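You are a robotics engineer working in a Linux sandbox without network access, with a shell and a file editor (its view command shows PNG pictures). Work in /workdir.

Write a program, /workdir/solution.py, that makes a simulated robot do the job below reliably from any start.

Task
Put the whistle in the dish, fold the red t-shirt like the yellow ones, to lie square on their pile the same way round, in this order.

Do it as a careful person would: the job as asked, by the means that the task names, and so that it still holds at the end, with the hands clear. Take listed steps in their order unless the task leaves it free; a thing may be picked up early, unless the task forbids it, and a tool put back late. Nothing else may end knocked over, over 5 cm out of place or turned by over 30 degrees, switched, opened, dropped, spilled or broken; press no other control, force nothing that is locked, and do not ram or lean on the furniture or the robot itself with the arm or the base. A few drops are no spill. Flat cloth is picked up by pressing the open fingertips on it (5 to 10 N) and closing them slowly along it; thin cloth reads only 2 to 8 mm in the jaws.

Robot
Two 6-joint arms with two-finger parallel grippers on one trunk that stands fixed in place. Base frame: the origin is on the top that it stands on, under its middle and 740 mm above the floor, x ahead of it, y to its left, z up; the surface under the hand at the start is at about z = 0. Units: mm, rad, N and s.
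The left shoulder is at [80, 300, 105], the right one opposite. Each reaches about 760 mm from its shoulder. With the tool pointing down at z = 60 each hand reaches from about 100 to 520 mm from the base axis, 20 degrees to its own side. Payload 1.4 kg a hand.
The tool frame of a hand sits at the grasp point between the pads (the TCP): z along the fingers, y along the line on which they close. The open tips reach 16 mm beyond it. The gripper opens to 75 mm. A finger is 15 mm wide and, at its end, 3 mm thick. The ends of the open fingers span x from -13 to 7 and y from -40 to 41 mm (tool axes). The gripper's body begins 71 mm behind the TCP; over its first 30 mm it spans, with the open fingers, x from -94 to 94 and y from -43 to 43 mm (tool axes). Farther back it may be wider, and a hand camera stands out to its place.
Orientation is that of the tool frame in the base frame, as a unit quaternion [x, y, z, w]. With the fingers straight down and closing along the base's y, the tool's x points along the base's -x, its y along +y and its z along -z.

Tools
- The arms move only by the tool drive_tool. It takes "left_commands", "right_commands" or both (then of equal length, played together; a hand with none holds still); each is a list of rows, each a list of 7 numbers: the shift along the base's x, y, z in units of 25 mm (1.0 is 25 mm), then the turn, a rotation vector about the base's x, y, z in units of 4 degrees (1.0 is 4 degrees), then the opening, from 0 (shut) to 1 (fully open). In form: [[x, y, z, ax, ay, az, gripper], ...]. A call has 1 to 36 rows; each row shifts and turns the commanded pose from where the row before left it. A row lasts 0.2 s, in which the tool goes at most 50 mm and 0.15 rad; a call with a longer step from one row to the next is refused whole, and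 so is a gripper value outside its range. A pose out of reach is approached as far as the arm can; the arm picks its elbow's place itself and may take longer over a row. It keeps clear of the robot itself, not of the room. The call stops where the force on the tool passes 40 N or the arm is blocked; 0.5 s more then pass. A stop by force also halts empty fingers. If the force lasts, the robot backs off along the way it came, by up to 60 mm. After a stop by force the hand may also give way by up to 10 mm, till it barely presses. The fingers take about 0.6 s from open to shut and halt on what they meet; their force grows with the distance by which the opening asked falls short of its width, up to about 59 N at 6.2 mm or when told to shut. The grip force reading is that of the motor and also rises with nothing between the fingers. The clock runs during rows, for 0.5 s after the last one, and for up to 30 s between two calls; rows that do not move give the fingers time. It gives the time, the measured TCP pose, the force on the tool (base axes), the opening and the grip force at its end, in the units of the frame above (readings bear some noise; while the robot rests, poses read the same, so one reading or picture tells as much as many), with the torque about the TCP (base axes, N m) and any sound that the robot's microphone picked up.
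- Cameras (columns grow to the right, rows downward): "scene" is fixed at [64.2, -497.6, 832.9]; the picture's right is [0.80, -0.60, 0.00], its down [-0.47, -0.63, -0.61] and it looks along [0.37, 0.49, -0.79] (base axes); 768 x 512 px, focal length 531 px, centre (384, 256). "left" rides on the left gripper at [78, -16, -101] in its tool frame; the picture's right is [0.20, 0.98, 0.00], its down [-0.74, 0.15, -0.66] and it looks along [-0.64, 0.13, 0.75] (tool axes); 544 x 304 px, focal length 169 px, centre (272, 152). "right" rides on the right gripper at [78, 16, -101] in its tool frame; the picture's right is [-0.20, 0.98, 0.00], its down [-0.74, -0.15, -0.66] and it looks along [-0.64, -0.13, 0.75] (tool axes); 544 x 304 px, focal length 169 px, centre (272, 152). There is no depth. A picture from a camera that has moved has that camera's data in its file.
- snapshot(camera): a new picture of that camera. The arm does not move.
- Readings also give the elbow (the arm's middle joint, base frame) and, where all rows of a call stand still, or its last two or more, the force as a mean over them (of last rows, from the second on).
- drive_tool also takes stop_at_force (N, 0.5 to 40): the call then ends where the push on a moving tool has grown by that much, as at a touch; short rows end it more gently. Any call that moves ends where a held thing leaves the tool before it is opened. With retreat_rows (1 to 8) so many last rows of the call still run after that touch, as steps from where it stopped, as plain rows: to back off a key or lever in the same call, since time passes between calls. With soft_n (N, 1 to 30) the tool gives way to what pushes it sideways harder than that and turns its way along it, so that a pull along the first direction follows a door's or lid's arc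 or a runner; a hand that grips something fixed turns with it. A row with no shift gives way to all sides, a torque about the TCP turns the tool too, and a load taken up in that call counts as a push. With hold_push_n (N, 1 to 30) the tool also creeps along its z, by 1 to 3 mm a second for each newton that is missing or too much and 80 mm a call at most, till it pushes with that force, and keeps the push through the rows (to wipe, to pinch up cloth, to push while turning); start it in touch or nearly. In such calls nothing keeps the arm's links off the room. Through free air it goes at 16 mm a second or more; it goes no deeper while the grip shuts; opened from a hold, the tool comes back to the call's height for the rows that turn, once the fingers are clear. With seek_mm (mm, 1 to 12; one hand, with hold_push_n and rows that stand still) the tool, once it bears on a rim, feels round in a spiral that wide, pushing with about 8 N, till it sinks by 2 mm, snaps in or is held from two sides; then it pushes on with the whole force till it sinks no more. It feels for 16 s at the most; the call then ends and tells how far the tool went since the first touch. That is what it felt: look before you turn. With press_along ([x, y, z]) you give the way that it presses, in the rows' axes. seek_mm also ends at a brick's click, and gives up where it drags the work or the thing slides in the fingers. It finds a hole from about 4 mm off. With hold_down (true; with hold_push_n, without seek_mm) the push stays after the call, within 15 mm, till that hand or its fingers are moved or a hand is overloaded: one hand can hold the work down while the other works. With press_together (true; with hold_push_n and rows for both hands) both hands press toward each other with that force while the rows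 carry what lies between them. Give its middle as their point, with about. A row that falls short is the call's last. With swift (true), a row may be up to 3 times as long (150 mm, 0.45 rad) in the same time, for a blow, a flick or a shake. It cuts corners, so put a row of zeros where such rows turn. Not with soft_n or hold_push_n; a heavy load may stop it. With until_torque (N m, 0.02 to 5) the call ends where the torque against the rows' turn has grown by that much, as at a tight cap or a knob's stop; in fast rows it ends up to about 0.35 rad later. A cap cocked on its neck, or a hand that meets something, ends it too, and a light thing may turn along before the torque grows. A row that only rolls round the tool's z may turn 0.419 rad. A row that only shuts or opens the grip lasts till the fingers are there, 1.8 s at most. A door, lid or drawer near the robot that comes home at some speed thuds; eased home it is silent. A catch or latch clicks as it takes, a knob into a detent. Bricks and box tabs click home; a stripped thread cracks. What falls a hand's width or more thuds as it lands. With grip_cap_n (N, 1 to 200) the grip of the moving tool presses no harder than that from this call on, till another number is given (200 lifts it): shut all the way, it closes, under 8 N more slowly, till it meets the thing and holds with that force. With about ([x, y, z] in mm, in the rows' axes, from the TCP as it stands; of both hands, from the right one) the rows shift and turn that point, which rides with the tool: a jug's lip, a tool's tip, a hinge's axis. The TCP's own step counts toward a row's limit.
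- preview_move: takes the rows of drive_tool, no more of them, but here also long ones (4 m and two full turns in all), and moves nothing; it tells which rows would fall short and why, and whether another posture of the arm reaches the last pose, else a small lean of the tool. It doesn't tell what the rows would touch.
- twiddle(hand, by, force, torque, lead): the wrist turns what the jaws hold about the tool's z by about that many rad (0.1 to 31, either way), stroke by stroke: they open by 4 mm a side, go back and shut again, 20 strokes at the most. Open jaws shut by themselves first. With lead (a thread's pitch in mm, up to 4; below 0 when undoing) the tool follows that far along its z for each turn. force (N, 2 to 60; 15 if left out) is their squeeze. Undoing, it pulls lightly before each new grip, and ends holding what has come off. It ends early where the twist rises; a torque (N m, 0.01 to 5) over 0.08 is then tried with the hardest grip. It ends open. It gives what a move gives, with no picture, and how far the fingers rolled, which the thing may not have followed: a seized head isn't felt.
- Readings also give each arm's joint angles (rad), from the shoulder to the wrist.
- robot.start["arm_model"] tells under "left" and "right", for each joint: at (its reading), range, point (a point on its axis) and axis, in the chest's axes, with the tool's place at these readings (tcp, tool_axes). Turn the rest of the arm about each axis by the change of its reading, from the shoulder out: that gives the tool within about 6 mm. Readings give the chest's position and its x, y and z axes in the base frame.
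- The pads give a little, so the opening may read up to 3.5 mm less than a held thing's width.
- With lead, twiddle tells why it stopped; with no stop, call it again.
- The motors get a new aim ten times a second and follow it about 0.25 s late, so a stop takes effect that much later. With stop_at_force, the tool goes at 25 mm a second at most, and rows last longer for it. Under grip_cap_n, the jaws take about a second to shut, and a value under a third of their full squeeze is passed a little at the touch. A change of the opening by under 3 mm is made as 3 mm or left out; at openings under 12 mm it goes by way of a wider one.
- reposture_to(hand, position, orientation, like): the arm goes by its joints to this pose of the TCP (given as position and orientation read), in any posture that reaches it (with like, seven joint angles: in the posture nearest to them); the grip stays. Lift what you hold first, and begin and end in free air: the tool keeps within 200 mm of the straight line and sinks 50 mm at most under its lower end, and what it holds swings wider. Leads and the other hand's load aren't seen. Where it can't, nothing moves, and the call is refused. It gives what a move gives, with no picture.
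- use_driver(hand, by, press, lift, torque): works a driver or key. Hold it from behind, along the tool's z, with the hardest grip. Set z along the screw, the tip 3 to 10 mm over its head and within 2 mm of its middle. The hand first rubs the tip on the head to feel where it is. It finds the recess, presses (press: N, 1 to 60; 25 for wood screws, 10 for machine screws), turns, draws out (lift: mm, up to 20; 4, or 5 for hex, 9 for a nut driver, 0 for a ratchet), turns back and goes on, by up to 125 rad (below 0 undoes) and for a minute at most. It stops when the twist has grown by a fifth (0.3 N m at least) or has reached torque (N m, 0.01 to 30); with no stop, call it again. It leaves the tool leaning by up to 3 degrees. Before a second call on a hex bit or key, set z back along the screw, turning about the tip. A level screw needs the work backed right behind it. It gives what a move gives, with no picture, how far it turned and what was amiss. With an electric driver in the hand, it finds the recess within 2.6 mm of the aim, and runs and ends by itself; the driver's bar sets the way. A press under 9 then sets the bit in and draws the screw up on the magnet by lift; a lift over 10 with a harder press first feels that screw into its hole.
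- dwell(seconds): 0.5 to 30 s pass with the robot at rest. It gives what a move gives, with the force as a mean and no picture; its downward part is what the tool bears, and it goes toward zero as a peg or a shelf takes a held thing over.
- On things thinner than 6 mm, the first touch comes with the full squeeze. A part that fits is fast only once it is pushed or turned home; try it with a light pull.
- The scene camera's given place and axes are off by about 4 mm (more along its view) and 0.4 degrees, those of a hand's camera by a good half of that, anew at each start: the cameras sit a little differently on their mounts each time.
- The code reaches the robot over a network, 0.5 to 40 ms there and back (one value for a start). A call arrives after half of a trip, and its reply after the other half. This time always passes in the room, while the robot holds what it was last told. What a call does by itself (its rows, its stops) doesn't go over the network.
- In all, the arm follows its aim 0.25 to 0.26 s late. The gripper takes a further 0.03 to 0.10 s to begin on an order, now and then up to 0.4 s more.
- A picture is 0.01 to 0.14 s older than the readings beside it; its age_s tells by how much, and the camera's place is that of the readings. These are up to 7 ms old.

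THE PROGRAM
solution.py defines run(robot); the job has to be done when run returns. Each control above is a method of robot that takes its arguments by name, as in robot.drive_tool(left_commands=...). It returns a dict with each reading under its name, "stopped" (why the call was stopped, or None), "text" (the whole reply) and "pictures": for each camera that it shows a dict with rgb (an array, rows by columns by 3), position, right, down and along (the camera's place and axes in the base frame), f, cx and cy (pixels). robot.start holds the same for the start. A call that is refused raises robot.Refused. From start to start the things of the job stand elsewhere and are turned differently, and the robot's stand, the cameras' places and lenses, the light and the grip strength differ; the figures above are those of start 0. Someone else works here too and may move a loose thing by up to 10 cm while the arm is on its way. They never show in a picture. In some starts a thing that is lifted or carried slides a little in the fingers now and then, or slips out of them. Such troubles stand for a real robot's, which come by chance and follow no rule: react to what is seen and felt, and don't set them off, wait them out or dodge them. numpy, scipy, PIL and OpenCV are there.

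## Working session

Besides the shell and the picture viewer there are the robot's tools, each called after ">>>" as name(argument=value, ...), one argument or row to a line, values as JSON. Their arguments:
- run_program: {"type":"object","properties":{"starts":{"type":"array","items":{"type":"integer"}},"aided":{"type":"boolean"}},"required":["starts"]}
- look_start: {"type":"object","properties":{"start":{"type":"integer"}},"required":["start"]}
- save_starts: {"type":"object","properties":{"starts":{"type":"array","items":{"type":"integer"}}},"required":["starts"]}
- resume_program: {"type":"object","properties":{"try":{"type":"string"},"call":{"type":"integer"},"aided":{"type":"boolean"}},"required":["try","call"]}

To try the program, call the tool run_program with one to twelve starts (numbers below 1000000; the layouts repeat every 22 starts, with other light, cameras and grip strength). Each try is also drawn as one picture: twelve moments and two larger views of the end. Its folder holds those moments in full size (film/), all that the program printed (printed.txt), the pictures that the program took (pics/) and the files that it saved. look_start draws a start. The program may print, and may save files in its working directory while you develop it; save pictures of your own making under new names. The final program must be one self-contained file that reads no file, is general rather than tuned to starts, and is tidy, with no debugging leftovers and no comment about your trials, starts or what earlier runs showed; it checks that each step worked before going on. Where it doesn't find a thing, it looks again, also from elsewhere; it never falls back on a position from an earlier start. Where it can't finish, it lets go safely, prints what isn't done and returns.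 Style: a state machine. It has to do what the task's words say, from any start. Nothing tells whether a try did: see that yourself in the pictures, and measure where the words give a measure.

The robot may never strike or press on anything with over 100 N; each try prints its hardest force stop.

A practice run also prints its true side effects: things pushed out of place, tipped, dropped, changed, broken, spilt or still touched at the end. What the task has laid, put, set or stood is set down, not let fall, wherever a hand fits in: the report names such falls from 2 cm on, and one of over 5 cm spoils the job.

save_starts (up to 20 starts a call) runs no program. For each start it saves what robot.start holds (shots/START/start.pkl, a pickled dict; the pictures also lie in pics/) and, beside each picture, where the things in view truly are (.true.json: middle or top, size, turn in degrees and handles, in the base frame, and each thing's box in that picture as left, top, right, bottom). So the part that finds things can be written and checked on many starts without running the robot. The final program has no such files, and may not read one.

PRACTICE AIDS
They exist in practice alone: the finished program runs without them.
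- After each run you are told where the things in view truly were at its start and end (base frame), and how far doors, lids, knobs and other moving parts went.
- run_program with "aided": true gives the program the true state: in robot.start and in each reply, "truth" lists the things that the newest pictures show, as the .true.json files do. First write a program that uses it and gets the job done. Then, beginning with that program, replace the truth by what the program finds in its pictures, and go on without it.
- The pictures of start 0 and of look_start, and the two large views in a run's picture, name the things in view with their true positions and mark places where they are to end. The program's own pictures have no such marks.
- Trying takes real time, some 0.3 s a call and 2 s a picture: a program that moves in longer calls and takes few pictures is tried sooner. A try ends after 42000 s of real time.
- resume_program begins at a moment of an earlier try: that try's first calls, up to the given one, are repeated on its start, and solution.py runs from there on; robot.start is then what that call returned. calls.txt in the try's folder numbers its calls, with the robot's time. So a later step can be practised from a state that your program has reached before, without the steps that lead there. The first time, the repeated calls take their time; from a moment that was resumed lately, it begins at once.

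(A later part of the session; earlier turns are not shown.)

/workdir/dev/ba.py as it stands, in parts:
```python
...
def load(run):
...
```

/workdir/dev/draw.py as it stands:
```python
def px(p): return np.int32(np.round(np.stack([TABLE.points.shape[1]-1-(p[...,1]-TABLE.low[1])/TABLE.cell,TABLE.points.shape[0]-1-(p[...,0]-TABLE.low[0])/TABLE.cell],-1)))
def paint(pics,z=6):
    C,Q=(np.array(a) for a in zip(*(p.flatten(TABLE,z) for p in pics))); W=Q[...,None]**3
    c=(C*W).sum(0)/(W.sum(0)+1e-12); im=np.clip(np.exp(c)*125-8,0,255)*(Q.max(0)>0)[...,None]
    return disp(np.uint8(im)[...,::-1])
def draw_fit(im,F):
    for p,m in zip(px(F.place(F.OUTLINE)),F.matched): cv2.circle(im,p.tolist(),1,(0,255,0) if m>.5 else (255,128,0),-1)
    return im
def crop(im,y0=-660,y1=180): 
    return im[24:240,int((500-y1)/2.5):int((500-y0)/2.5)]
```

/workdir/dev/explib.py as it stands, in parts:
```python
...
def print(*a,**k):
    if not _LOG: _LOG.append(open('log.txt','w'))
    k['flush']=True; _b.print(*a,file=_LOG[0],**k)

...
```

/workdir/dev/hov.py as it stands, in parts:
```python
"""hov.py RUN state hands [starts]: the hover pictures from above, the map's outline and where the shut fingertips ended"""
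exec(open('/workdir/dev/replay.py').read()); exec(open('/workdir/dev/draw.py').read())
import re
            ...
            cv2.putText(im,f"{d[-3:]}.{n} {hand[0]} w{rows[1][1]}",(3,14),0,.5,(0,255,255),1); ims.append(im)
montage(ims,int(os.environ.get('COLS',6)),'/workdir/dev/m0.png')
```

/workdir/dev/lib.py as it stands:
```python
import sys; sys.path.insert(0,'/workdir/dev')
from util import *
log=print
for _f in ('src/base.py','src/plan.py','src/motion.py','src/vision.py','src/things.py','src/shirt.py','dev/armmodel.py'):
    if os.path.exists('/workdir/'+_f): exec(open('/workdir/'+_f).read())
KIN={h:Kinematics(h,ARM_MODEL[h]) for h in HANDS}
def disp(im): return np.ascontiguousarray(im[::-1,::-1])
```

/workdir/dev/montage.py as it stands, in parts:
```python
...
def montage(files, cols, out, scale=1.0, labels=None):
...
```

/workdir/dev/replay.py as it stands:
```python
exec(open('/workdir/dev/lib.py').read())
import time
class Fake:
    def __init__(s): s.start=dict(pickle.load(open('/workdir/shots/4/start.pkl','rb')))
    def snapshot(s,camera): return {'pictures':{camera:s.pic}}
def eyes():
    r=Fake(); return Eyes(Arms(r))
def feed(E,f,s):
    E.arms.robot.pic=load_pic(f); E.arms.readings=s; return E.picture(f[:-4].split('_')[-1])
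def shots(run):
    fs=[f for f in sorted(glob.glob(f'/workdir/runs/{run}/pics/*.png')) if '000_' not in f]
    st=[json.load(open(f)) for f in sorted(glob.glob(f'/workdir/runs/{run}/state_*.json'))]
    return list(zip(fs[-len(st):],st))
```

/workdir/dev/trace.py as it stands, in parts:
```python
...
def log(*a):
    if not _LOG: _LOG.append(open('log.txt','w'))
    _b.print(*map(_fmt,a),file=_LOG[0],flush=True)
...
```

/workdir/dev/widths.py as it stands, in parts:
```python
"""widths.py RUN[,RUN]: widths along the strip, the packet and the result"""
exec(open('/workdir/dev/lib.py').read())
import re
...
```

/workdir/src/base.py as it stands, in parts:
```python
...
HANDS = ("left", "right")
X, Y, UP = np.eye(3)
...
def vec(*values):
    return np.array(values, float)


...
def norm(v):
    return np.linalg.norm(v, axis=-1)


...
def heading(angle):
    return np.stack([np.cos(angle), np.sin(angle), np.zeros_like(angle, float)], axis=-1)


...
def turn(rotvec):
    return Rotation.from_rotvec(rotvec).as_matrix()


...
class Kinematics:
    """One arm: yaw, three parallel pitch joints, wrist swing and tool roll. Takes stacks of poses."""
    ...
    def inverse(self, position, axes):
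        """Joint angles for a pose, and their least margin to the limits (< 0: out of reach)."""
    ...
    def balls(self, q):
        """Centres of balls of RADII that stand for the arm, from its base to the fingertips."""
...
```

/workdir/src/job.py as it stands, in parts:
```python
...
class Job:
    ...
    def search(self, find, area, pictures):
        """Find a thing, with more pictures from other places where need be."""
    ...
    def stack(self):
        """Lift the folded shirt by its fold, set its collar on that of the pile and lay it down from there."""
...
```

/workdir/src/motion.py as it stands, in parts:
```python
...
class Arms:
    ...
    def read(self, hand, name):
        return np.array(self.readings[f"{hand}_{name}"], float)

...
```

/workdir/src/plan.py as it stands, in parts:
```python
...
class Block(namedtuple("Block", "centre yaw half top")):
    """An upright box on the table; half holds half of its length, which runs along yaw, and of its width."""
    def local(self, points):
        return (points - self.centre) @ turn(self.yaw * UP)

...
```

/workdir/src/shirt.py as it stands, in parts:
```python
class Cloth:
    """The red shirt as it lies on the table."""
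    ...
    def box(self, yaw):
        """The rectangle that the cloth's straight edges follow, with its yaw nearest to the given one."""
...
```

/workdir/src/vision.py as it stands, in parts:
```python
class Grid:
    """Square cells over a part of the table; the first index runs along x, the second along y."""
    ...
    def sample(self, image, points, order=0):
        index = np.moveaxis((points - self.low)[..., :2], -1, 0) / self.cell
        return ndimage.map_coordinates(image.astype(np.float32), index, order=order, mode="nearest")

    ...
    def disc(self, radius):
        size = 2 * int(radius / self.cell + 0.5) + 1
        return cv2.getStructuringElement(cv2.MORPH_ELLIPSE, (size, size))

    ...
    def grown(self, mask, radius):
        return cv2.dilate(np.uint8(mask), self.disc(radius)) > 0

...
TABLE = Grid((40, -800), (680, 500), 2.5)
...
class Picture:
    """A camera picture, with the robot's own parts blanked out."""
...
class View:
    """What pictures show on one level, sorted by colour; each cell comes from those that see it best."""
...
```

```bash
cd /workdir && grep -B9 -A3 "TROUBLE stopped" runs/056_start215/log.txt | cut -c1-420; grep -B8 -A3 "TROUBLE a hand fell" runs/056_start213/log.txt | cut -c1-420; grep -h "meet the\|blocked" runs/05[456]*/log.txt | cut -c1-330; tail -25 runs/056_start229/log.txt | cut -c1-260
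```

```text
  rehearse right 1 [-3.51,-0.38,0]
[165] w1951 t208.0 | l [389, 201, 463] F[-1, -2, -2] w22.6 g0 
[166] w1953 t209.9 | r [197, 33, 79] F[0, 0, 1] w56.3 g0 
[167] w1955 t211.7 | l [316, 40, 87] F[-1, 0, 0] w55.7 g0 
[168] snap 76 left 
  aim left [-1,0,0] [1,0,-1] wrong 0 1823
[169] snap 77 right 
  aim right [0,-1,0] [1,-2,1] wrong 0 3800
[170] w1959 t213.1 | l [315, 37, 61] F[2, 0, -1] w55.7 g0 | r [197, 35, 57] F[1, 2, 0] w56.3 g0 stopped in row 4 (left hand): the arm was blocked (arm near the other arm); the commanded pose is now the measured one stops so far: 1 stopped in row 4 (left hand): the arm was blocked (arm near the other arm); the commanded pose is now the measured one
TROUBLE stopped in row 4 (left hand): the arm was blocked (arm near the other arm); the commanded pose is now the measured one @grasp>take>play
[171] w1963 t215.3 | l [327, 49, 141] F[3, -1, 1] w33.6 g0 | r [186, 35, 136] F[1, -1, -2] w33.3 g0  stops so far: 1
STATE inspect
[172] w1965 t217.0 | l [388, 199, 467] F[-2, 0, -4] w22.6 g0  stops so far: 1
  rehearse right 1 [-8.31,11.78,-0]
[194] w2622 t294.9 | l [300, -31, 73] F[-1, 0, -1] w49.5 g0 
[195] w2623 t296.8 | r [175, -21, 121] F[0, 1, 0] w48.6 g0  right hand out of reach, approached as far as the arm can: row 7 (row 7: the arm would meet the other arm; short by 39.0 mm and 0.122 rad)
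[196] snap 77 left 
  aim left [-2,4,-0] [3,1,-1] wrong 0 2071
[197] snap 78 right 
  aim right [8,-13,-0] [1,-0,-5] wrong 0 4187
[198] w2626 t298.0 | l [300, -31, 72] F[0, 2, 0] w49.5 g0 | r [175, -21, 121] F[0, 1, 2] w48.6 g0  left hand out of reach, approached as far as the arm can: row 1 (row 1: the arm would meet the other arm; short by 5.0 mm and 0.017 rad) right hand out of reach, approached as far as the arm can: row 1 (row 1: the arm would meet the other arm; short by 19.0 mm and 0.105 rad)
TROUBLE a hand fell short of its goal @turn_over>grasp>take>play
[199] w2627 t300.2 | l [312, -20, 144] F[3, -1, -1] w33.3 g0 
STATE inspect
[200] w2629 t302.0 | l [391, 204, 476] F[-1, -1, 0] w22.5 g0 
[233] w3107 t351.7 | l [294, -202, 39] F[1, -2, 2] w2.0 g53 | r [120, -189, 43] F[0, 0, 2] w6.7 g30  right hand out of reach, approached as far as the arm can: row 1 (row 1: the arm would meet the robot's body; short by 3.0 mm and 0.0 rad)
[234] w3119 t352.4 | l [294, -200, 33] F[1, -2, 1] w2.0 g53 | r [120, -189, 43] F[0, 1, 3] w6.7 g30  right hand out of reach, approached as far as the arm can: row 1 (row 1: the arm would meet the robot's body; short by 5.0 mm and 0.0 rad)
[238] w3184 t358.8 | l [294, -199, 30] F[0, 0, 0] w23.0 g0 | r [125, -180, 46] F[0, 1, 0] w22.7 g0 stopped in row 5 (right hand): the arm was blocked (hand on the robot's body); the commanded pose is now the measured one right hand out of reach, approached as far as the arm can: row 5 (row 5: the arm would meet the robot's body;
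TROUBLE stopped in row 5 (right hand): the arm was blocked (hand on the robot's body); the commanded pose is now the measured one @turn_over>release>play
[258] w2945 t380.4 | l [296, 5, 55] F[-2, 1, -1] w49.0 g0 | r [164, 16, 53] F[-1, -2, -1] w48.6 g0  left hand out of reach, approached as far as the arm can: row 3 (row 3: the arm would meet the other arm; short by 8.0 mm and 0.087 rad) right hand out of reach, approached as far as the arm can: row 3 (row 3: the arm would meet t
[168] w2302 t248.9 | l [287, -17, 51] F[-2, 2, 0] w48.8 g0 | r [162, -6, 45] F[0, 1, 1] w49.0 g0  left hand out of reach, approached as far as the arm can: row 3 (row 3: the arm would meet the other arm; short by 6.0 mm and 0.07 rad)
[195] w2623 t296.8 | r [175, -21, 121] F[0, 1, 0] w48.6 g0  right hand out of reach, approached as far as the arm can: row 7 (row 7: the arm would meet the other arm; short by 39.0 mm and 0.122 rad)
[198] w2626 t298.0 | l [300, -31, 72] F[0, 2, 0] w49.5 g0 | r [175, -21, 121] F[0, 1, 2] w48.6 g0  left hand out of reach, approached as far as the arm can: row 1 (row 1: the arm would meet the other arm; short by 5.0 mm and 0.017 rad) right hand out of reach, approached as far as the arm can: row 1 (row 1: the arm would meet th
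[395] w5346 t551.0 | l [301, -31, 50] F[-3, 2, 0] w48.8 g0 | r [182, -25, 48] F[-2, -2, -1] w48.8 g0  left hand out of reach, approached as far as the arm can: row 4 (row 4: the arm would meet the other arm; short by 6.0 mm and 0.07 rad)
[170] w1959 t213.1 | l [315, 37, 61] F[2, 0, -1] w55.7 g0 | r [197, 35, 57] F[1, 2, 0] w56.3 g0 stopped in row 4 (left hand): the arm was blocked (arm near the other arm); the commanded pose is now the measured one stops so far: 1 stopped in row 4 (left hand): the arm was blocked (arm near the other arm); the commanded pose is n
TROUBLE stopped in row 4 (left hand): the arm was blocked (arm near the other arm); the commanded pose is now the measured one @grasp>take>play
[189] w1991 t237.7 | l [317, 34, 54] F[2, 0, 0] w55.7 g0 | r [194, 34, 55] F[-1, -1, -1] w56.3 g0  right hand out of reach, approached as far as the arm can: row 4 (row 4: the arm would meet the other arm; short by 4.0 mm and 0.052 rad) stops so far: 1
[360] w5564 t540.9 | l [272, -24, 34] F[0, 0, 1] w49.0 g0 | r [133, -28, 32] F[0, 0, 0] w49.0 g0  right hand out of reach, approached as far as the arm can: row 5 (row 5: the arm would meet the robot's body; short by 7.0 mm and 0.0 rad)
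[388] w5946 t579.2 | l [280, 35, 53] F[-2, 1, 0] w56.0 g0 | r [154, 42, 43] F[-1, -4, -2] w56.2 g0  left hand out of reach, approached as far as the arm can: row 4 (row 4: the arm would meet the other arm; short by 8.0 mm and 0.087 rad)
option ends [[351,-245],[331,-625]] 1.22
STATE lay
[456] w6397 t687.3 | l [355, -204, 79] F[0, -2, 0] w41.2 g0 | r [328, -649, 78] F[-1, -1, 0] w41.0 g0 
[457] snap 179 left 
  aim left [5,1,-0] [-1,-4,0] wrong 0.02 4040
[458] snap 180 right 
  aim right [-0,-1,0] [4,3,0] wrong 0 3852
[459] w6405 t689.2 | l [365, -210, 25] F[0, 1, 2] w41.2 g0 | r [333, -655, 31] F[-1, 1, 1] w41.0 g0 
[460] w6454 t692.6 | l [371, -229, 11] F[-1, 4, 4] w3.6 g16 | r [334, -646, 24] F[2, -3, 8] w3.0 g10 
[461] w6468 t693.5 | l [349, -212, 37] F[0, -2, 0] w3.6 g15 | r [337, -624, 71] F[-2, 1, -1] w2.9 g10 
[462] w6490 t695.6 | l [421, -117, 403] F[2, -2, 4] w3.4 g15 | r [406, -520, 390] F[-2, 0, -4] w2.9 g8 
[463] w6496 t696.3 | l [423, -105, 399] F[2, -2, 2] w3.4 g15 | r [406, -528, 399] F[-1, 1, -3] w2.9 g8 
[464] w6503 t697.0 | l [422, -92, 401] F[2, -3, 3] w3.4 g15 | r [408, -540, 399] F[-2, 2, -4] w2.9 g8 
[465] w6511 t697.7 | l [421, -81, 400] F[2, -3, 3] w3.4 g15 | r [408, -551, 399] F[-1, 2, -1] w2.9 g9 
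[466] w6520 t698.5 | l [419, -71, 400] F[3, -5, 3] w3.4 g15 | r [410, -559, 398] F[1, 2, 1] w2.9 g9 
lay 458 {left:[128,-87,14] right:[128,-545,14]} {left:[542,-87,382] right:[542,-545,382]}
[467] w6578 t702.9 | l [147, -72, 46] F[1, -2, 0] w3.4 g14 | r [137, -563, 29] F[0, 1, 0] w2.9 g9 
[468] w6605 t705.1 | l [148, -61, 117] F[0, -1, -1] w22.4 g0 | r [144, -574, 101] F[2, -2, 0] w22.8 g0 
STATE inspect
[469] w6631 t707.9 | l [394, 201, 466] F[0, 1, 0] w22.4 g0 | r [251, -550, 368] F[0, 0, 0] w22.8 g0 
[470] snap 181 scene {own_corners:[[215,-132,4],[237,-155,2],[263,-440,6],[161,-304,41]] neck:[141,-535,6] lies_open:0.54 top_z:41}
[471] snap 182 left 
[472] snap 183 right 
LOOK 30 call 472 [ends] hem left 0.28 area 82556 print 138 hidden 0.07 trust [1,1,1]
[473] w6655 t709.8 | l [387, 202, 466] F[-1, -2, -3] w22.4 g0 | r [254, -554, 374] F[0, -1, 2] w22.8 g0 
```

View /workdir/runs/056_start229/film.png

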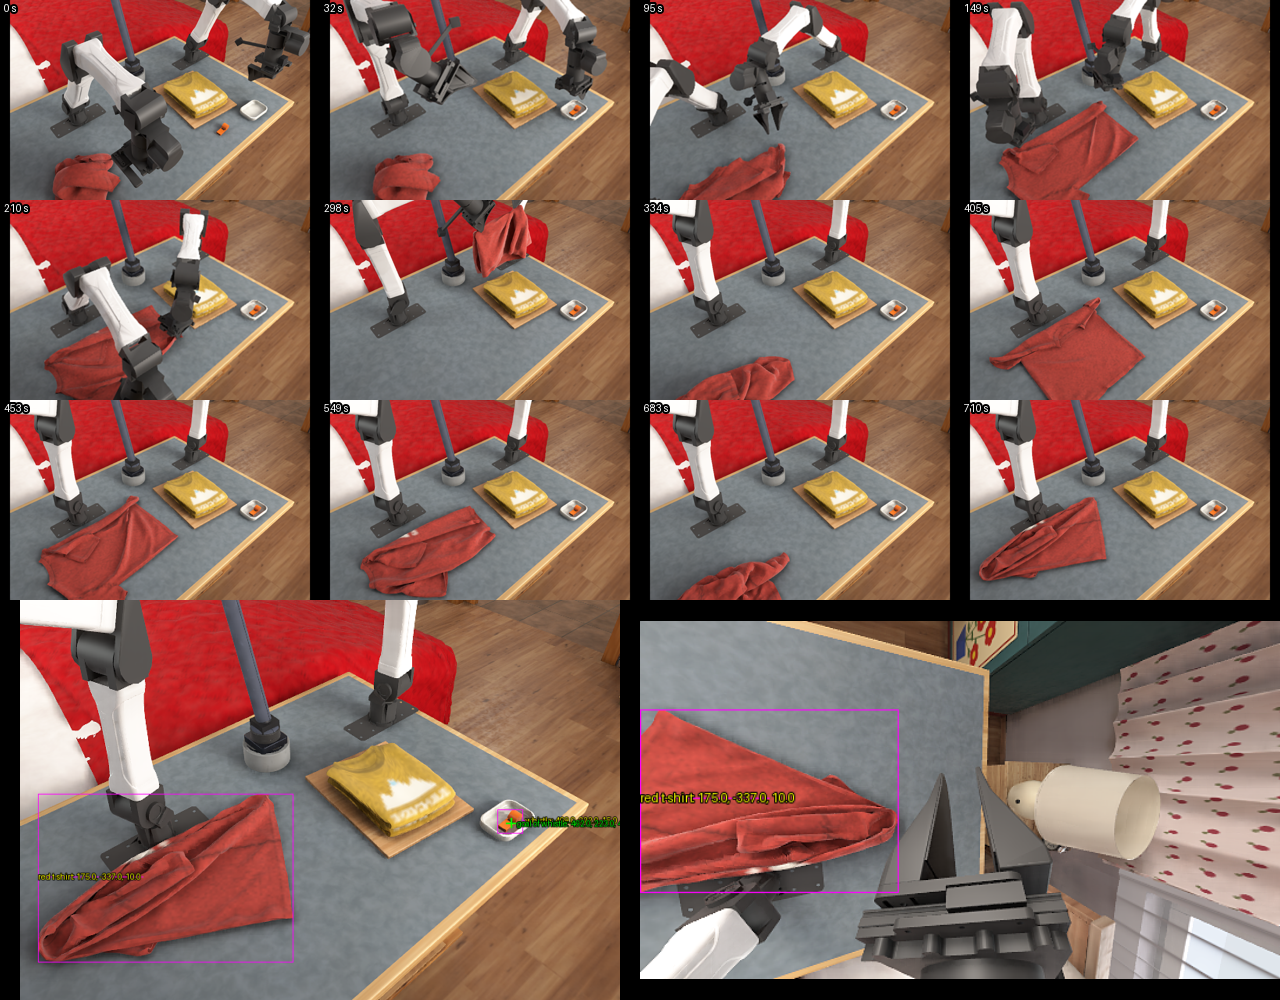

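```bash
cd /workdir && cat src/base.py; cat > dev/gaps.py <<'E'
exec(open('/workdir/dev/replay.py').read())
import re
out=[]
for d in [d for r in sys.argv[1].split(',') for d in sorted(glob.glob(f'/workdir/runs/{r}_start*'))]:
    txt=open(d+'/log.txt').read()
    for m in re.finditer(r'STATE (fold_in_half|stack)\n(.*?)(?=STATE|\Z)',txt,re.S):
        b=m.group(2); a=re.search(r'snap (\d+) left \n  aim left (\S+) (\S+).*\n.*\n  aim right (\S+) (\S+).*\n(.*)\n(.*)',b)
        if not a: continue
        st=json.load(open(f'{d}/state_{int(a.group(1)):03d}.json')); pos=[vec(*eval(v)) for v in re.findall(r'\| . (\[.*?\]) F',a.group(6))]
        if len(pos)<2: continue
        B=[]; Z=[]
        for h,p,tw in zip(HANDS,pos,(a.group(3),a.group(5))):
            ax=turn(-np.radians(eval(tw)))@Rotation.from_quat(st[h+'_orientation']).as_matrix(); Z.append(ax[:,2].round(2))
            B.append(KIN[h].balls(KIN[h].inverse(p,ax)[0]))
        D=norm(B[0][:,None]-B[1][None])-Kinematics.RADII[:,None]-Kinematics.RADII
        c=re.search(r'\n(?:turn|stack) .* (\S+) (\S+)\n',b)
        out.append((round(D.min()),tuple(map(int,np.unravel_index(D.argmin(),D.shape))),d[-12:],m.group(1),(pos[0]-pos[1]).tolist(),*[z.tolist() for z in Z],c and c.groups(),'MEET' if 'other arm' in a.group(6) else ''))
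for o in sorted(out,key=lambda o:o[0]): print(*o)
E
python3 dev/gaps.py 055,056 | head -36
```

```text
import contextlib
from collections import namedtuple

import cv2
import numpy as np
from scipy import ndimage, optimize
from scipy.spatial.transform import Rotation

HANDS = ("left", "right")
X, Y, UP = np.eye(3)
OPEN_MM, TIP_MM = 75.0, 16.0


def vec(*values):
    return np.array(values, float)


def at_height(point, z):
    return vec(point[0], point[1], z)


def norm(v):
    return np.linalg.norm(v, axis=-1)


def unit(v):
    return np.asarray(v, float) / max(norm(v), 1e-9)


def heading(angle):
    return np.stack([np.cos(angle), np.sin(angle), np.zeros_like(angle, float)], axis=-1)


def bearing(v):
    return np.arctan2(v[..., 1], v[..., 0])


def wrap(angle, period=2 * np.pi):
    return (angle + period / 2) % period - period / 2


def other(hand):
    return "left" if hand == "right" else "right"


def turn(rotvec):
    return Rotation.from_rotvec(rotvec).as_matrix()


def turn_between(r0, r1):
    return Rotation.from_matrix(r1 @ r0.T).as_rotvec()


def tool_frame(azimuth, lean=0.0):
    """Fingers down, leaning toward the azimuth and closing across it."""
    angles = np.stack(np.broadcast_arrays(azimuth, np.pi - lean), axis=-1)
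    return Rotation.from_euler("ZY", angles).as_matrix()


def gap(centres, radii, other_centres, other_radii):
    """Least distance between two sets of balls; leading axes are kept."""
    distances = norm(centres[..., :, None, :] - other_centres[..., None, :, :])
    return (distances - radii[:, None] - other_radii).min(axis=(-1, -2))


class Kinematics:
    """One arm: yaw, three parallel pitch joints, wrist swing and tool roll. Takes stacks of poses."""

    UPPER, FORE, WRIST, BEND = 264.0, 252.2, 74.0, 0.2402
    SHOULDER = (20.0, 105.0)
    TOOL = vec(44.0, 0.0, 166.3)
    # Balls that stand for the arm: on its base (height), on its links (link, along it, outward) and on the hand (tool frame).
    BASE_BALLS = {30: 45, 65: 45}
    LINK_BALLS = {(0, 0, 0): 50, (0, 53, 0): 45, (0, 106, 0): 42, (0, 158, 0): 42, (0, 211, 0): 44, (0, 264, 0): 52,
                  (1, 35, 45): 54, (1, 88, 41): 39, (1, 140, 26): 37, (1, 200, 12): 45, (1, 253, 0): 46,
                  (2, 52, 63): 34, (2, 80, 69): 33, (2, 71, 0): 40}
    HAND_BALLS = {(-44, 0, -128): 33, (-54, 5, -92): 38, (-76, 22, -70): 23, (-76, -22, -70): 23, (-18, 22, -70): 23,
                  (-18, -22, -70): 23, (84, 18, -107): 20, (45, 11, -115): 14, (12, 6, -122): 14,
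                  (-25, 0, -38): 28, (-3, 0, 0): 15}
    RADII = vec(*BASE_BALLS.values(), *LINK_BALLS.values(), *HAND_BALLS.values())

    def __init__(self, hand, model):
        self.sign = -1.0 if hand == "left" else 1.0
        self.base = at_height(model["point"][0], 0.0)
        limits = np.delete(np.array(model["range"]), 2, axis=0)
        limits[0] = np.sort(self.sign * limits[0])
        limits[2, 0] = self.BEND + 0.4
        limits[4] -= np.pi / 2
        self.low, self.high = limits.T

    def from_readings(self, angles):
        q = np.delete(np.array(angles, float), 2)
        q[4] -= np.pi / 2
        q[[0, 4, 5]] *= self.sign
        return q

    def links(self, q):
        """Shoulder, elbow, wrist, swing joint and TCP, and the tool's axes."""
        yaw, lift, elbow, wrist, swing, roll = np.moveaxis(q, -1, 0)
        out = heading(yaw)
        points = [self.base + self.SHOULDER[0] * out + self.SHOULDER[1] * UP]
        pitches = (lift, lift + elbow - self.BEND, lift + elbow + wrist)
        for length, pitch in zip((self.UPPER, self.FORE, self.WRIST), pitches):
            points.append(points[-1] + length * (np.sin(pitch)[..., None] * out + np.cos(pitch)[..., None] * UP))
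        axes = (turn(yaw[..., None] * UP)
                @ Rotation.from_euler("YXZ", np.stack([pitches[2], swing, roll], axis=-1)).as_matrix())
        return points + [points[-1] + axes @ self.TOOL], axes

    def forward(self, q):
        points, axes = self.links(q)
        return points[-1], axes

    def inverse(self, position, axes):
        """Joint angles for a pose, and their least margin to the limits (< 0: out of reach)."""
        swing = position - axes @ self.TOOL - self.base
        yaw = bearing(swing)
        out = np.einsum("...i,...ij->...j", heading(yaw), axes)
        side = np.einsum("...i,...ij->...j", heading(yaw + np.pi / 2), axes)
        pitch = wrap(np.arctan2(out[..., 2], axes[..., 2, 2]) - 0.75 * np.pi) + 0.75 * np.pi
        r = norm(swing[..., :2]) - self.SHOULDER[0] - self.WRIST * np.sin(pitch)
        z = swing[..., 2] - self.SHOULDER[1] - self.WRIST * np.cos(pitch)
        cosine = (r * r + z * z - self.UPPER ** 2 - self.FORE ** 2) / (2 * self.UPPER * self.FORE)
        elbow = np.arccos(np.clip(cosine, -1, 1))
        lift = np.arctan2(r, z) - np.arctan2(self.FORE * np.sin(elbow), self.UPPER + self.FORE * np.cos(elbow))
        q = np.stack([yaw, lift, elbow + self.BEND, pitch - lift - elbow - self.BEND,
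                      -np.arcsin(np.clip(side[..., 2], -1, 1)), np.arctan2(side[..., 0], side[..., 1])], axis=-1)
        margin = np.minimum(q - self.low, self.high - q).min(axis=-1) - np.maximum(cosine - 1, 0)
        return q, np.minimum(margin, norm(swing[..., :2]) / 300)

    def azimuth(self, position):
        return bearing(position - self.base)

    def balls(self, q):
        """Centres of balls of RADII that stand for the arm, from its base to the fingertips."""
        points, axes = self.links(q)
        ways = [(b - a) / norm(b - a)[..., None] for a, b in zip(points, points[1:4])]
        backs = [np.cross(way, heading(q[..., 0] + np.pi / 2)) for way in ways]
        return np.stack([0 * points[0] + self.base + z * UP for z in self.BASE_BALLS]
                        + [points[k] + along * ways[k] + out * backs[k] for k, along, out in self.LINK_BALLS]
                        + [points[-1] + axes @ vec(x, self.sign * y, z) for x, y, z in self.HAND_BALLS], axis=-2)
9 (22, 19) 056_start213 fold_in_half [125.0, -10.0, -49.0] [-0.46, -0.42, -0.78] [0.19, 0.08, -0.98] None MEET
14 (22, 18) 055_start209 stack [114.0, -3.0, 4.0] [-0.37, -0.5, -0.78] [0.49, -0.14, -0.86] ('1.95', '0.28') 
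18 (22, 19) 056_start213 stack [118.0, -12.0, 8.0] [-0.23, -0.41, -0.88] [0.66, 0.04, -0.75] ('0.69', '0') 
21 (21, 19) 056_start215 fold_in_half [113.0, -4.0, -1.0] [-0.35, -0.3, -0.89] [0.02, -0.19, -0.98] ('1.65', '0.38') 
23 (22, 18) 056_start214 fold_in_half [120.0, 4.0, -5.0] [-0.47, -0.42, -0.78] [0.26, 0.01, -0.96] ('1.74', '0.58') 
24 (22, 18) 056_start215 stack [118.0, 2.0, 4.0] [-0.35, -0.47, -0.81] [0.38, -0.02, -0.93] None MEET
24 (22, 18) 056_start215 fold_in_half [103.0, -13.0, 6.0] [-0.38, -0.35, -0.86] [0.64, -0.24, -0.73] ('2.02', '0.80') 
25 (21, 19) 055_start209 fold_in_half [108.0, -4.0, 2.0] [-0.37, -0.26, -0.89] [0.16, -0.12, -0.98] ('1.70', '0.56') 
26 (22, 18) 056_start214 fold_in_half [107.0, -12.0, 1.0] [-0.48, -0.41, -0.78] [0.48, -0.05, -0.87] ('1.70', '0.19') 
26 (21, 19) 056_start219 fold_in_half [113.0, -1.0, -2.0] [-0.34, -0.27, -0.9] [0.12, -0.19, -0.97] ('2.65', '0.28') 
27 (22, 18) 056_start214 stack [123.0, -11.0, 0.0] [-0.36, -0.43, -0.83] [0.54, -0.12, -0.83] ('0.91', '0.11') 
29 (22, 19) 056_start216 stack [117.0, -10.0, 2.0] [-0.29, -0.4, -0.87] [0.7, -0.06, -0.71] ('0.83', '0.30') 
30 (22, 19) 055_start202 fold_in_half [136.0, 2.0, -5.0] [-0.46, -0.51, -0.73] [0.11, -0.07, -0.99] ('1.95', '0.68') 
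30 (22, 19) 056_start213 fold_in_half [122.0, 1.0, -1.0] [-0.45, -0.41, -0.79] [0.2, -0.08, -0.98] ('2.03', '0.36') 
31 (22, 18) 056_start212 fold_in_half [126.0, -15.0, 3.0] [-0.45, -0.4, -0.8] [0.32, -0.04, -0.95] ('1.70', '0.34') 
31 (22, 18) 056_start217 stack [128.0, -18.0, 12.0] [-0.24, -0.37, -0.9] [0.64, 0.07, -0.76] ('0.75', '0.40') 
32 (21, 19) 056_start212 fold_in_half [125.0, -11.0, 6.0] [-0.39, -0.24, -0.89] [0.07, -0.13, -0.99] ('1.64', '0.31') MEET
33 (22, 19) 055_start203 stack [125.0, -11.0, 2.0] [-0.26, -0.38, -0.89] [0.67, 0.06, -0.74] ('0.41', '0.12') 
34 (22, 18) 056_start215 stack [123.0, 0.0, -1.0] [-0.44, -0.36, -0.82] [0.25, 0.13, -0.96] ('1.83', '0.22') MEET
35 (22, 18) 056_start223 stack [127.0, 2.0, -6.0] [-0.42, -0.41, -0.81] [0.53, -0.07, -0.85] ('1.41', '0.06') 
36 (21, 19) 055_start204 fold_in_half [118.0, -10.0, 1.0] [-0.36, -0.26, -0.9] [0.15, -0.09, -0.98] ('1.48', '0.18') 
36 (22, 18) 056_start214 stack [128.0, -13.0, 8.0] [-0.32, -0.38, -0.87] [0.69, -0.15, -0.71] ('0.76', '0') 
38 (22, 18) 055_start199 stack [139.0, -20.0, 1.0] [-0.45, -0.46, -0.77] [0.3, 0.13, -0.95] ('1.67', '0') 
39 (22, 19) 056_start218 stack [126.0, -7.0, 10.0] [-0.39, -0.48, -0.79] [0.27, -0.08, -0.96] ('2.33', '0') MEET
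41 (22, 18) 055_start202 stack [127.0, -22.0, 10.0] [-0.34, -0.43, -0.84] [0.62, -0.16, -0.77] ('1.01', '0.83') 
41 (22, 19) 056_start219 stack [119.0, -9.0, 2.0] [-0.52, -0.44, -0.73] [0.31, 0.09, -0.95] ('1.49', '0.20') 
43 (21, 19) 056_start218 fold_in_half [113.0, -24.0, -3.0] [-0.36, -0.26, -0.9] [0.21, -0.03, -0.98] ('1.73', '0.33') 
44 (22, 16) 055_start200 fold_in_half [132.0, -29.0, -1.0] [-0.29, -0.21, -0.93] [0.13, 0.07, -0.99] ('1.64', '0.05') 
45 (21, 19) 055_start199 fold_in_half [119.0, -29.0, -5.0] [-0.4, -0.32, -0.86] [0.19, 0.01, -0.98] ('2.50', '0.43') 
45 (21, 19) 056_start214 fold_in_half [119.0, -6.0, 2.0] [-0.37, -0.4, -0.84] [0.21, -0.1, -0.97] None MEET
45 (21, 19) 056_start216 fold_in_half [118.0, -14.0, 3.0] [-0.37, -0.4, -0.84] [0.2, -0.08, -0.98] ('1.79', '0.86') 
46 (21, 19) 055_start204 stack [126.0, -34.0, 1.0] [0.04, -0.37, -0.93] [0.38, -0.03, -0.92] ('1.45', '0.18') 
46 (22, 19) 056_start215 stack [124.0, -12.0, 5.0] [-0.27, -0.39, -0.88] [0.78, -0.1, -0.61] ('0.99', '0') 
49 (22, 19) 055_start203 fold_in_half [117.0, -2.0, 0.0] [-0.38, -0.25, -0.89] [0.35, -0.07, -0.93] ('1.70', '0.54') 
49 (22, 21) 055_start208 fold_in_half [127.0, -29.0, -3.0] [-0.13, -0.18, -0.98] [0.31, 0.07, -0.95] ('0.94', '0.13') 
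50 (22, 19) 056_start218 fold_in_half [139.0, 4.0, 2.0] [-0.36, -0.29, -0.89] [0.54, 0.4, -0.74] ('1.93', '0.80') 
```

```bash
cd /workdir && cat > dev/tru.py <<'E'
import sys,glob,json,pickle,numpy as np
from scipy.spatial.transform import Rotation as R
for d in [d for r in sys.argv[1].split(',') for d in sorted(glob.glob(f'/workdir/runs/{r}_start*'))]:
    Y=[t for fn in sorted(glob.glob(d+'/state_*.json'))[:12] for t in json.load(open(fn))['truth'] or [] if 'yellow' in t['name'] and t['centre'][2]>30]
    for f in sorted(glob.glob(d+'/over_*.pkl')):
        D=pickle.load(open(f,'rb'))
        if D['history'][-1]!='stack' or not Y: continue
        s=[t for t in D['truth'] if t['name']=='red t-shirt'][0]; M=R.from_rotvec([0,0,np.radians(Y[0]['yaw']-90)]).as_matrix(); L=lambda p:((np.array(p)-np.array(Y[0]['centre'])*(1,1,0))@M).round().astype(int).tolist()
        print(d[-12:],f[-6:-4],'c',L(s['centre']),'N',L(s['neck']),'corners',sorted(L(s['corners'])),'top',s['top_z'],'open',s['lies_open'])
print(s); print(Y[0])
E
python3 dev/tru.py 055,056; python3 dev/halfs.py 056 | cut -c1-200
```

```text
055_start198 02 c [23, 4, 65] N [-97, 20, 51] corners [[-80, 121, 48], [-68, -92, 62], [123, -80, 60], [123, 81, 51]] top 87.0 open 0.31
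055_start199 02 c [57, -53, 47] N [-74, -55, 51] corners [[-90, -100, 36], [-45, 50, 73], [136, -151, 8], [156, 16, 62]] top 82.0 open 0.29
055_start200 02 c [39, 19, 63] N [-89, 19, 51] corners [[-84, -62, 55], [-57, 119, 59], [120, -75, 61], [140, 87, 48]] top 87.0 open 0.29
055_start202 02 c [37, -2, 66] N [-70, 18, 55] corners [[-74, -78, 51], [-65, 104, 67], [134, -79, 64], [141, 72, 59]] top 89.0 open 0.27
055_start203 02 c [28, 4, 64] N [-86, 20, 52] corners [[-71, 115, 55], [-50, -114, 28], [127, -81, 64], [130, 83, 69]] top 90.0 open 0.31
055_start204 02 c [18, 2, 65] N [-97, 26, 55] corners [[-86, 103, 58], [-69, -111, 21], [115, 76, 79], [119, -76, 57]] top 92.0 open 0.29
055_start208 02 c [14, -1, 64] N [-110, 10, 51] corners [[-102, 87, 59], [-83, -105, 45], [103, 88, 71], [117, -81, 70]] top 94.0 open 0.31
055_start209 02 c [29, -7, 63] N [-91, -5, 51] corners [[-79, -95, 53], [-78, 95, 60], [125, 81, 64], [130, -93, 66]] top 89.0 open 0.3
056_start210 02 c [17, -1, 67] N [-91, 21, 51] corners [[-109, 81, 64], [-92, -84, 49], [113, 77, 78], [123, -78, 61]] top 92.0 open 0.27
056_start212 02 c [34, -4, 64] N [-86, -7, 51] corners [[-73, -104, 45], [-72, 111, 56], [129, -88, 68], [133, 74, 65]] top 90.0 open 0.31
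056_start213 02 c [19, 2, 66] N [-118, 54, 60] corners [[-119, -47, 55], [-115, 64, 60], [103, -83, 67], [130, 81, 53]] top 93.0 open 0.29
056_start214 02 c [42, -7, 65] N [-84, -31, 52] corners [[-87, 67, 81], [-66, -97, 61], [129, 90, 66], [145, -74, 75]] top 90.0 open 0.3
056_start214 04 c [29, 1, 64] N [-89, 2, 54] corners [[-97, 82, 66], [-71, -79, 59], [113, 92, 77], [132, -77, 74]] top 91.0 open 0.27
056_start215 03 c [-5, -7, 63] N [-121, -12, 34] corners [[-115, 86, 68], [-95, -124, 36], [92, -86, 70], [100, 82, 60]] top 90.0 open 0.31
056_start215 05 c [15, -3, 66] N [-117, 9, 50] corners [[-106, -80, 49], [-101, 94, 60], [113, -83, 66], [119, 72, 64]] top 92.0 open 0.29
056_start216 02 c [-18, 0, 61] N [-80, 44, 51] corners [[-133, -107, 23], [-90, 128, 51], [82, -83, 59], [103, 76, 57]] top 86.0 open 0.34
056_start217 02 c [20, 6, 65] N [-104, 17, 51] corners [[-90, 108, 54], [-80, -98, 53], [119, 89, 72], [129, -61, 65]] top 87.0 open 0.3
056_start218 02 c [27, -8, 65] N [-99, -43, 51] corners [[-101, 60, 67], [-62, -118, 38], [110, 93, 73], [135, -56, 70]] top 91.0 open 0.29
056_start218 04 c [31, -3, 66] N [-95, -31, 51] corners [[-102, 66, 84], [-96, -88, 57], [114, 93, 70], [140, -61, 55]] top 90.0 open 0.29
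056_start219 02 c [25, -3, 63] N [-99, -4, 51] corners [[-91, 93, 57], [-87, -93, 57], [118, 74, 75], [129, -84, 66]] top 91.0 open 0.29
056_start223 02 c [-17, -12, 61] N [-138, 43, 44] corners [[-113, -117, 14], [-108, 102, 47], [76, -93, 52], [100, 68, 70]] top 91.0 open 0.32
056_start229 02 c [1, -8, 61] N [-124, -34, 35] corners [[-124, -88, 36], [-92, 109, 35], [96, -85, 71], [104, 82, 69]] top 89.0 open 0.34
{'name': 'red t-shirt', 'centre': [255.0, 101.0, 61.0], 'corners': [[122.0, 34.0, 36.0], [342.0, 14.0, 71.0], [367.0, 180.0, 69.0], [175.0, 227.0, 35.0]], 'top_z': 89.0, 'own_corners': [[159.0, 23.0, 31.0], [237.0, 149.0, 53.0], [218.0, 186.0, 58.0], [223.0, 114.0, 65.0]], 'lies_open': 0.34, 'neck': [128.0, 88.0, 35.0]}
{'name': 'folded yellow t-shirt', 'centre': [255.0, 109.0, 39.0], 'size': [189.0, 229.0, 21.0], 'yaw': 84.0, 'tilt': 0, 'foot_top_z': [29.0, 50.0]}
210 <229,-215 90d 416x163> ['[[286,-34,0],[167,-33,-0]] {left:[299,-369,20] right:[175,-369,20]}']
   0 Hl  286  -16  11 Hr  212  -13   4 gap  74 N  232 -427   2 [[166.0, -12.0], [176.0, -434.0], [279.0, -443.0], [297.0, -16.0]]
   1 Hl  330  187 134 Hr  232  187 120 gap  98 N  294 -187   2 l  329  189 114 w2.4 r  201  197 106 w1.8 sep 128
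   2 Hl  350 -125  37 Hr  257 -144   8 gap  93 N  294 -186   2 l  364 -120  17 w2.4 r  236 -124  22 w1.8 sep 128
   3 Hl  362 -159  36 Hr  256 -151  12 gap 106 N  295 -192   2 [[200.0, 33.0], [224.0, -195.0], [343.0, -201.0], [361.0, 19.0]]
212 <238,-216 89d 419x171> ['[[296,-33,0],[177,-36,-0]] {left:[308,-372,20] right:[183,-371,20]}']
   0 Hl  292  -14  12 Hr  233  -14  16 gap  59 N  237 -432   2 [[148.0, -19.0], [153.0, -417.0], [323.0, -410.0], [303.0, -13.0]]
   1 Hl  336  190 109 Hr  258  193  98 gap  78 N  237 -202   2 l  333  186 110 w2.0 r  210  193 106 w3.5 sep 123
   2 Hl  319 -151  19 Hr  242 -169  19 gap  77 N  237 -202   2 l  312 -156  23 w1.8 r  188 -144  23 w3.5 sep 124
   3 Hl  317 -168  24 Hr  243 -166  13 gap  74 N  237 -202   2 [[153.0, -182.0], [326.0, -185.0], [336.0, 18.0], [162.0, 20.0]]
213 <222,-223 85d 433x173> []
   0 Hl  282  -33  11 Hr  210  -33   7 gap  72 N  243 -453   2 [[166.0, -444.0], [279.0, -460.0], [323.0, -26.0], [160.0, -30.0]]
   1 Hl  282  -33  11 Hr  210  -33   7 gap  72 N  243 -453   2 [[166.0, -444.0], [279.0, -460.0], [323.0, -26.0], [160.0, -30.0]]
214 <245,-228 83d 426x175> ['[[325,-50,0],[205,-28,0]] {left:[299,-394,20] right:[172,-380,20]}']
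   0 Hl  311  -39  18 Hr  255  -27   6 gap  56 N  201 -446   2 [[146.0, -452.0], [292.0, -442.0], [330.0, -38.0], [176.0, -17.0]]
   1 Hl  359  166 125 Hr  275  194 121 gap  84 N  211 -183   2 l  360  166 115 w2.0 r  242  189 109 w2.6 sep 120
   2 Hl  296 -147  25 Hr  215 -137  36 gap  81 N  211 -183   2 l  301 -152  20 w2.0 r  185 -130  21 w2.6 sep 118
   3 Hl  301 -170  27 Hr  212 -166  18 gap  89 N  212 -182   2 [[157.0, -183.0], [303.0, -185.0], [358.0, 10.0], [184.0, 34.0]]
215 <232,-226 87d 419x174> ['[[297,-46,0],[177,-38,-0]] {left:[296,-384,20] right:[171,-378,20]}']
   0 Hl  282  -22  17 Hr  232  -12   5 gap  50 N  221 -428   2 [[149.0, -425.0], [304.0, -416.0], [308.0, -17.0], [155.0, -7.0]]
   1 Hl  332  188 129 Hr  266  181 131 gap  66 N  215 -174   2 l  337  188 111 w2.6 r  227  194 105 w3.5 sep 110
   2 Hl  290 -121  30 Hr  217 -151  18 gap  73 N  215 -174   2 l  299 -133  20 w2.6 r  184 -126  19 w3.5 sep 116
   3 Hl  290 -155  20 Hr  221 -156   7 gap  69 N  216 -174   2 [[145.0, -163.0], [313.0, -159.0], [336.0, 30.0], [154.0, 42.0]]
216 <229,-237 87d 422x175> ['[[294,-56,0],[176,-46,-0]] {left:[291,-398,20] right:[166,-390,20]}']
   0 Hl  297  -50  20 Hr  225  -28   8 gap  72 N  222 -449   3 [[158.0, -443.0], [292.0, -444.0], [314.0, -48.0], [164.0, -34.0]]
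   1 Hl  356  172 120 Hr  267  182 132 gap  89 N  265 -184   3 l  357  173 110 w3.0 r  238  186 112 w2.6 sep 120
   2 Hl  339 -135  26 Hr  245 -157  21 gap  94 N  266 -188   3 l  345 -140  23 w3.0 r  224 -130  22 w2.6 sep 122
   3 Hl  346 -165  22 Hr  242 -162  23 gap 104 N  265 -190   3 [[190.0, -171.0], [341.0, -180.0], [374.0, 16.0], [197.0, 25.0]]
217 <234,-228 85d 421x162> ['[[301,-43,0],[192,-40,0]] {left:[286,-390,20] right:[172,-379,20]}']
   0 Hl  265  -17  19 Hr  252  -10   8 gap  13 N  229 -429   2 [[173.0, -435.0], [274.0, -448.0], [321.0, -12.0], [169.0, -10.0]]
   1 Hl  310  178 115 Hr  293  193 116 gap  17 N  264 -179   2 l  360  192 110 w2.6 r  249  191 103 w2.6 sep 111
   2 Hl  283 -145  12 Hr  255 -145  10 gap  28 N  264 -178   2 l  322 -145  22 w2.6 r  215 -125  20 w2.6 sep 109
   3 Hl  282 -149   8 Hr  255 -148   6 gap  27 N  265 -180   2 [[187.0, -164.0], [312.0, -202.0], [369.0, 22.0], [197.0, 45.0]]
218 <234,-221 89d 420x163> ['[[286,-43,0],[177,-33,-0]] {left:[297,-378,20] right:[182,-376,20]}']
   0 Hl  282  -23  18 Hr  247  -17  13 gap  35 N  205 -431   2 [[149.0, -439.0], [308.0, -419.0], [297.0, -23.0], [159.0, -10.0]]
   1 Hl  334  188 137 Hr  278  185 127 gap  56 N  264 -184   2 l  327  185 116 w3.6 r  207  201 104 w2.8 sep 122
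   2 Hl  340 -129  37 Hr  260 -151   4 gap  80 N  264 -184   2 l  344 -135  21 w3.4 r  228 -129  18 w2.8 sep 117
   3 Hl  353 -169  21 Hr  261 -155   4 gap  92 N  266 -187   2 [[196.0, -184.0], [369.0, -167.0], [371.0, 11.0], [205.0, 28.0]]
219 <222,-227 88d 419x159> ['[[282,-41,0],[162,-41,-0]] {left:[288,-385,20] right:[163,-381,20]}']
   0 Hl  272  -20   9 Hr  231  -20  16 gap  41 N  222 -432   2 [[157.0, -19.0], [151.0, -428.0], [283.0, -437.0], [294.0, -16.0]]
   1 Hl  329  190 130 Hr  258  181 120 gap  71 N  256 -182   2 l  332  188 114 w3.2 r  212  190 100 w2.2 sep 120
   2 Hl  318 -133  27 Hr  246 -164  15 gap  72 N  257 -182   2 l  323 -144  21 w3.0 r  202 -131  21 w2.2 sep 122
   3 Hl  318 -169  25 Hr  245 -167   7 gap  73 N  257 -182   2 [[175.0, 29.0], [186.0, -178.0], [339.0, -172.0], [343.0, 23.0]]
223 <238,-252 87d 422x161> []
   0 Hl  262  -48  22 Hr  250  -41   7 gap  12 N  226 -459   2 [[170.0, -465.0], [297.0, -456.0], [315.0, -40.0], [166.0, -40.0]]
   1 Hl  268  -52  19 Hr  245  -39  16 gap  23 N  229 -457   2 [[173.0, -464.0], [299.0, -452.0], [304.0, -46.0], [170.0, -40.0]]
229 <233,-275 88d 417x176> []
   0 Hl  286  -64  24 Hr  246  -67   8 gap  40 N  237 -475   2 [[166.0, -64.0], [161.0, -471.0], [282.0, -494.0], [307.0, -59.0]]
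   1 Hl  290  -74  14 Hr  242  -72   8 gap  48 N  237 -475   2 [[161.0, -471.0], [282.0, -494.0], [307.0, -70.0], [165.0, -79.0]]
```

```bash
cd /workdir && cat > dev/coll.py <<'E'
exec(open('/workdir/dev/lib.py').read()); exec(open('/workdir/dev/draw.py').read())
def pic(v):
    p=Picture.__new__(Picture); p.__dict__.update(v); p.rgb=np.float32(p.rgb); return p
ims=[]
for d in [d for r in sys.argv[1].split(',') for d in sorted(glob.glob(f'/workdir/runs/{r}_start*'))]:
    Y0=[t for fn in sorted(glob.glob(d+'/state_*.json'))[:12] for t in json.load(open(fn))['truth'] or [] if 'yellow' in t['name'] and t['centre'][2]>30]
    for f in sorted(glob.glob(d+'/over_*.pkl')):
        D=pickle.load(open(f,'rb'))
        if D['history'][-1]!='stack': continue
        P=[pic(v) for v in D['pics']]; pile=Block(*D['pile']); V=View(P,60,40); c=Cloth(V); box=c.box(pile.yaw)
        s=[t for t in D['truth'] if t['name']=='red t-shirt'][0]; N=box.local(np.array(s['neck'])-Y0[0]['centre']+pile.centre)
        L=np.float32(V.light); dark=(cv2.morphologyEx(L,cv2.MORPH_BLACKHAT,TABLE.disc(6)))*(c.depth>6)*~TABLE.grown(c.print,10); dark=np.minimum(dark,0.2)
        a=np.linspace(-1.1,1.1,21); best=[]
        xs,ys=np.meshgrid(np.arange(10,70,2.5)-box.half[0],np.arange(-50,51,2.5),indexing='ij'); tops=np.stack([xs,ys,0*xs],-1)
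        ring=lambda r,dx:TABLE.sample(dark,box.centre+(tops[:,:,None]+r*heading(a)+(dx-r)*X)@turn(-box.yaw*UP),1).mean(-1)
        sc=ring(40,0)+np.max([ring(40+k,k) for k in (12,15,18)],axis=0); i=np.unravel_index(sc.argmax(),sc.shape)
        print(d[-12:],f[-6:-4],'N',N[:2].round(),'ring',tops[i][:2].round(),'%.2f'%sc.max(),'print',box.local(TABLE.points[c.print]).mean(0)[1].round())
        g=Grid((-140,-130),(20,130),1); g.points=box.centre+g.points@turn(-box.yaw*UP); im=np.uint8(np.clip(np.exp(TABLE.sample(L,g.points,1))*220,0,255))[::-1,::-1]; im=cv2.cvtColor(im,cv2.COLOR_GRAY2BGR)
        cv2.circle(im,(int(130-tops[i][1]),int(20-tops[i][0])),3,(0,255,0),-1); cv2.circle(im,(int(130-N[1]),int(20-N[0])),3,(0,0,255),-1); cv2.putText(im,d[-3:]+f[-7:-4],(3,14),0,.5,(0,255,255),1); ims.append(im)
montage(ims,6,'/workdir/dev/m0.png')
E
python3 dev/coll.py 055,056
```

```text
055_start198 02 N [-109.    2.] ring [-70.  -5.] 0.22 print 1.0
055_start199 02 N [-112.  -29.] ring [-71. -38.] 0.20 print -24.0
055_start200 02 N [-112.   -6.] ring [-73. -22.] 0.19 print -30.0
055_start202 02 N [-100.    9.] ring [-77.   5.] 0.10 print -7.0
055_start203 02 N [-106.   16.] ring [-75.   8.] 0.22 print 1.0
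055_start204 02 N [-107.   27.] ring [-65.  20.] 0.18 print 12.0
055_start208 02 N [-111.   15.] ring [-72.  12.] 0.22 print 0.0
055_start209 02 N [-107.   -1.] ring [-69.  -8.] 0.26 print -5.0
056_start210 02 N [-101.   20.] ring [-83.  12.] 0.20 print 2.0
056_start212 02 N [-105.  -10.] ring [-73. -15.] 0.24 print -3.0
056_start213 02 N [-119.   52.] ring [-73.  45.] 0.10 print 12.0
056_start214 02 N [-113.  -20.] ring [-73. -25.] 0.18 print -25.0
056_start214 04 N [-109.    4.] ring [-80.   0.] 0.16 print 2.0
056_start215 03 N [-111.    3.] ring [-79.  -2.] 0.15 print -20.0
056_start215 05 N [-115.    4.] ring [-80.  -8.] 0.24 print -14.0
056_start216 02 N [-71.  39.] ring [-81.  12.] 0.13 print -15.0
056_start217 02 N [-112.   20.] ring [-73.  12.] 0.13 print -1.0
056_start218 02 N [-112.  -12.] ring [-76. -22.] 0.20 print -23.0
056_start218 04 N [-111.  -12.] ring [-73. -30.] 0.20 print -12.0
056_start219 02 N [-112.   -9.] ring [-70. -10.] 0.17 print -7.0
056_start223 02 N [-123.   52.] ring [-77.  25.] 0.18 print 1.0
056_start229 02 N [-109.  -24.] ring [-69. -28.] 0.13 print -33.0
```

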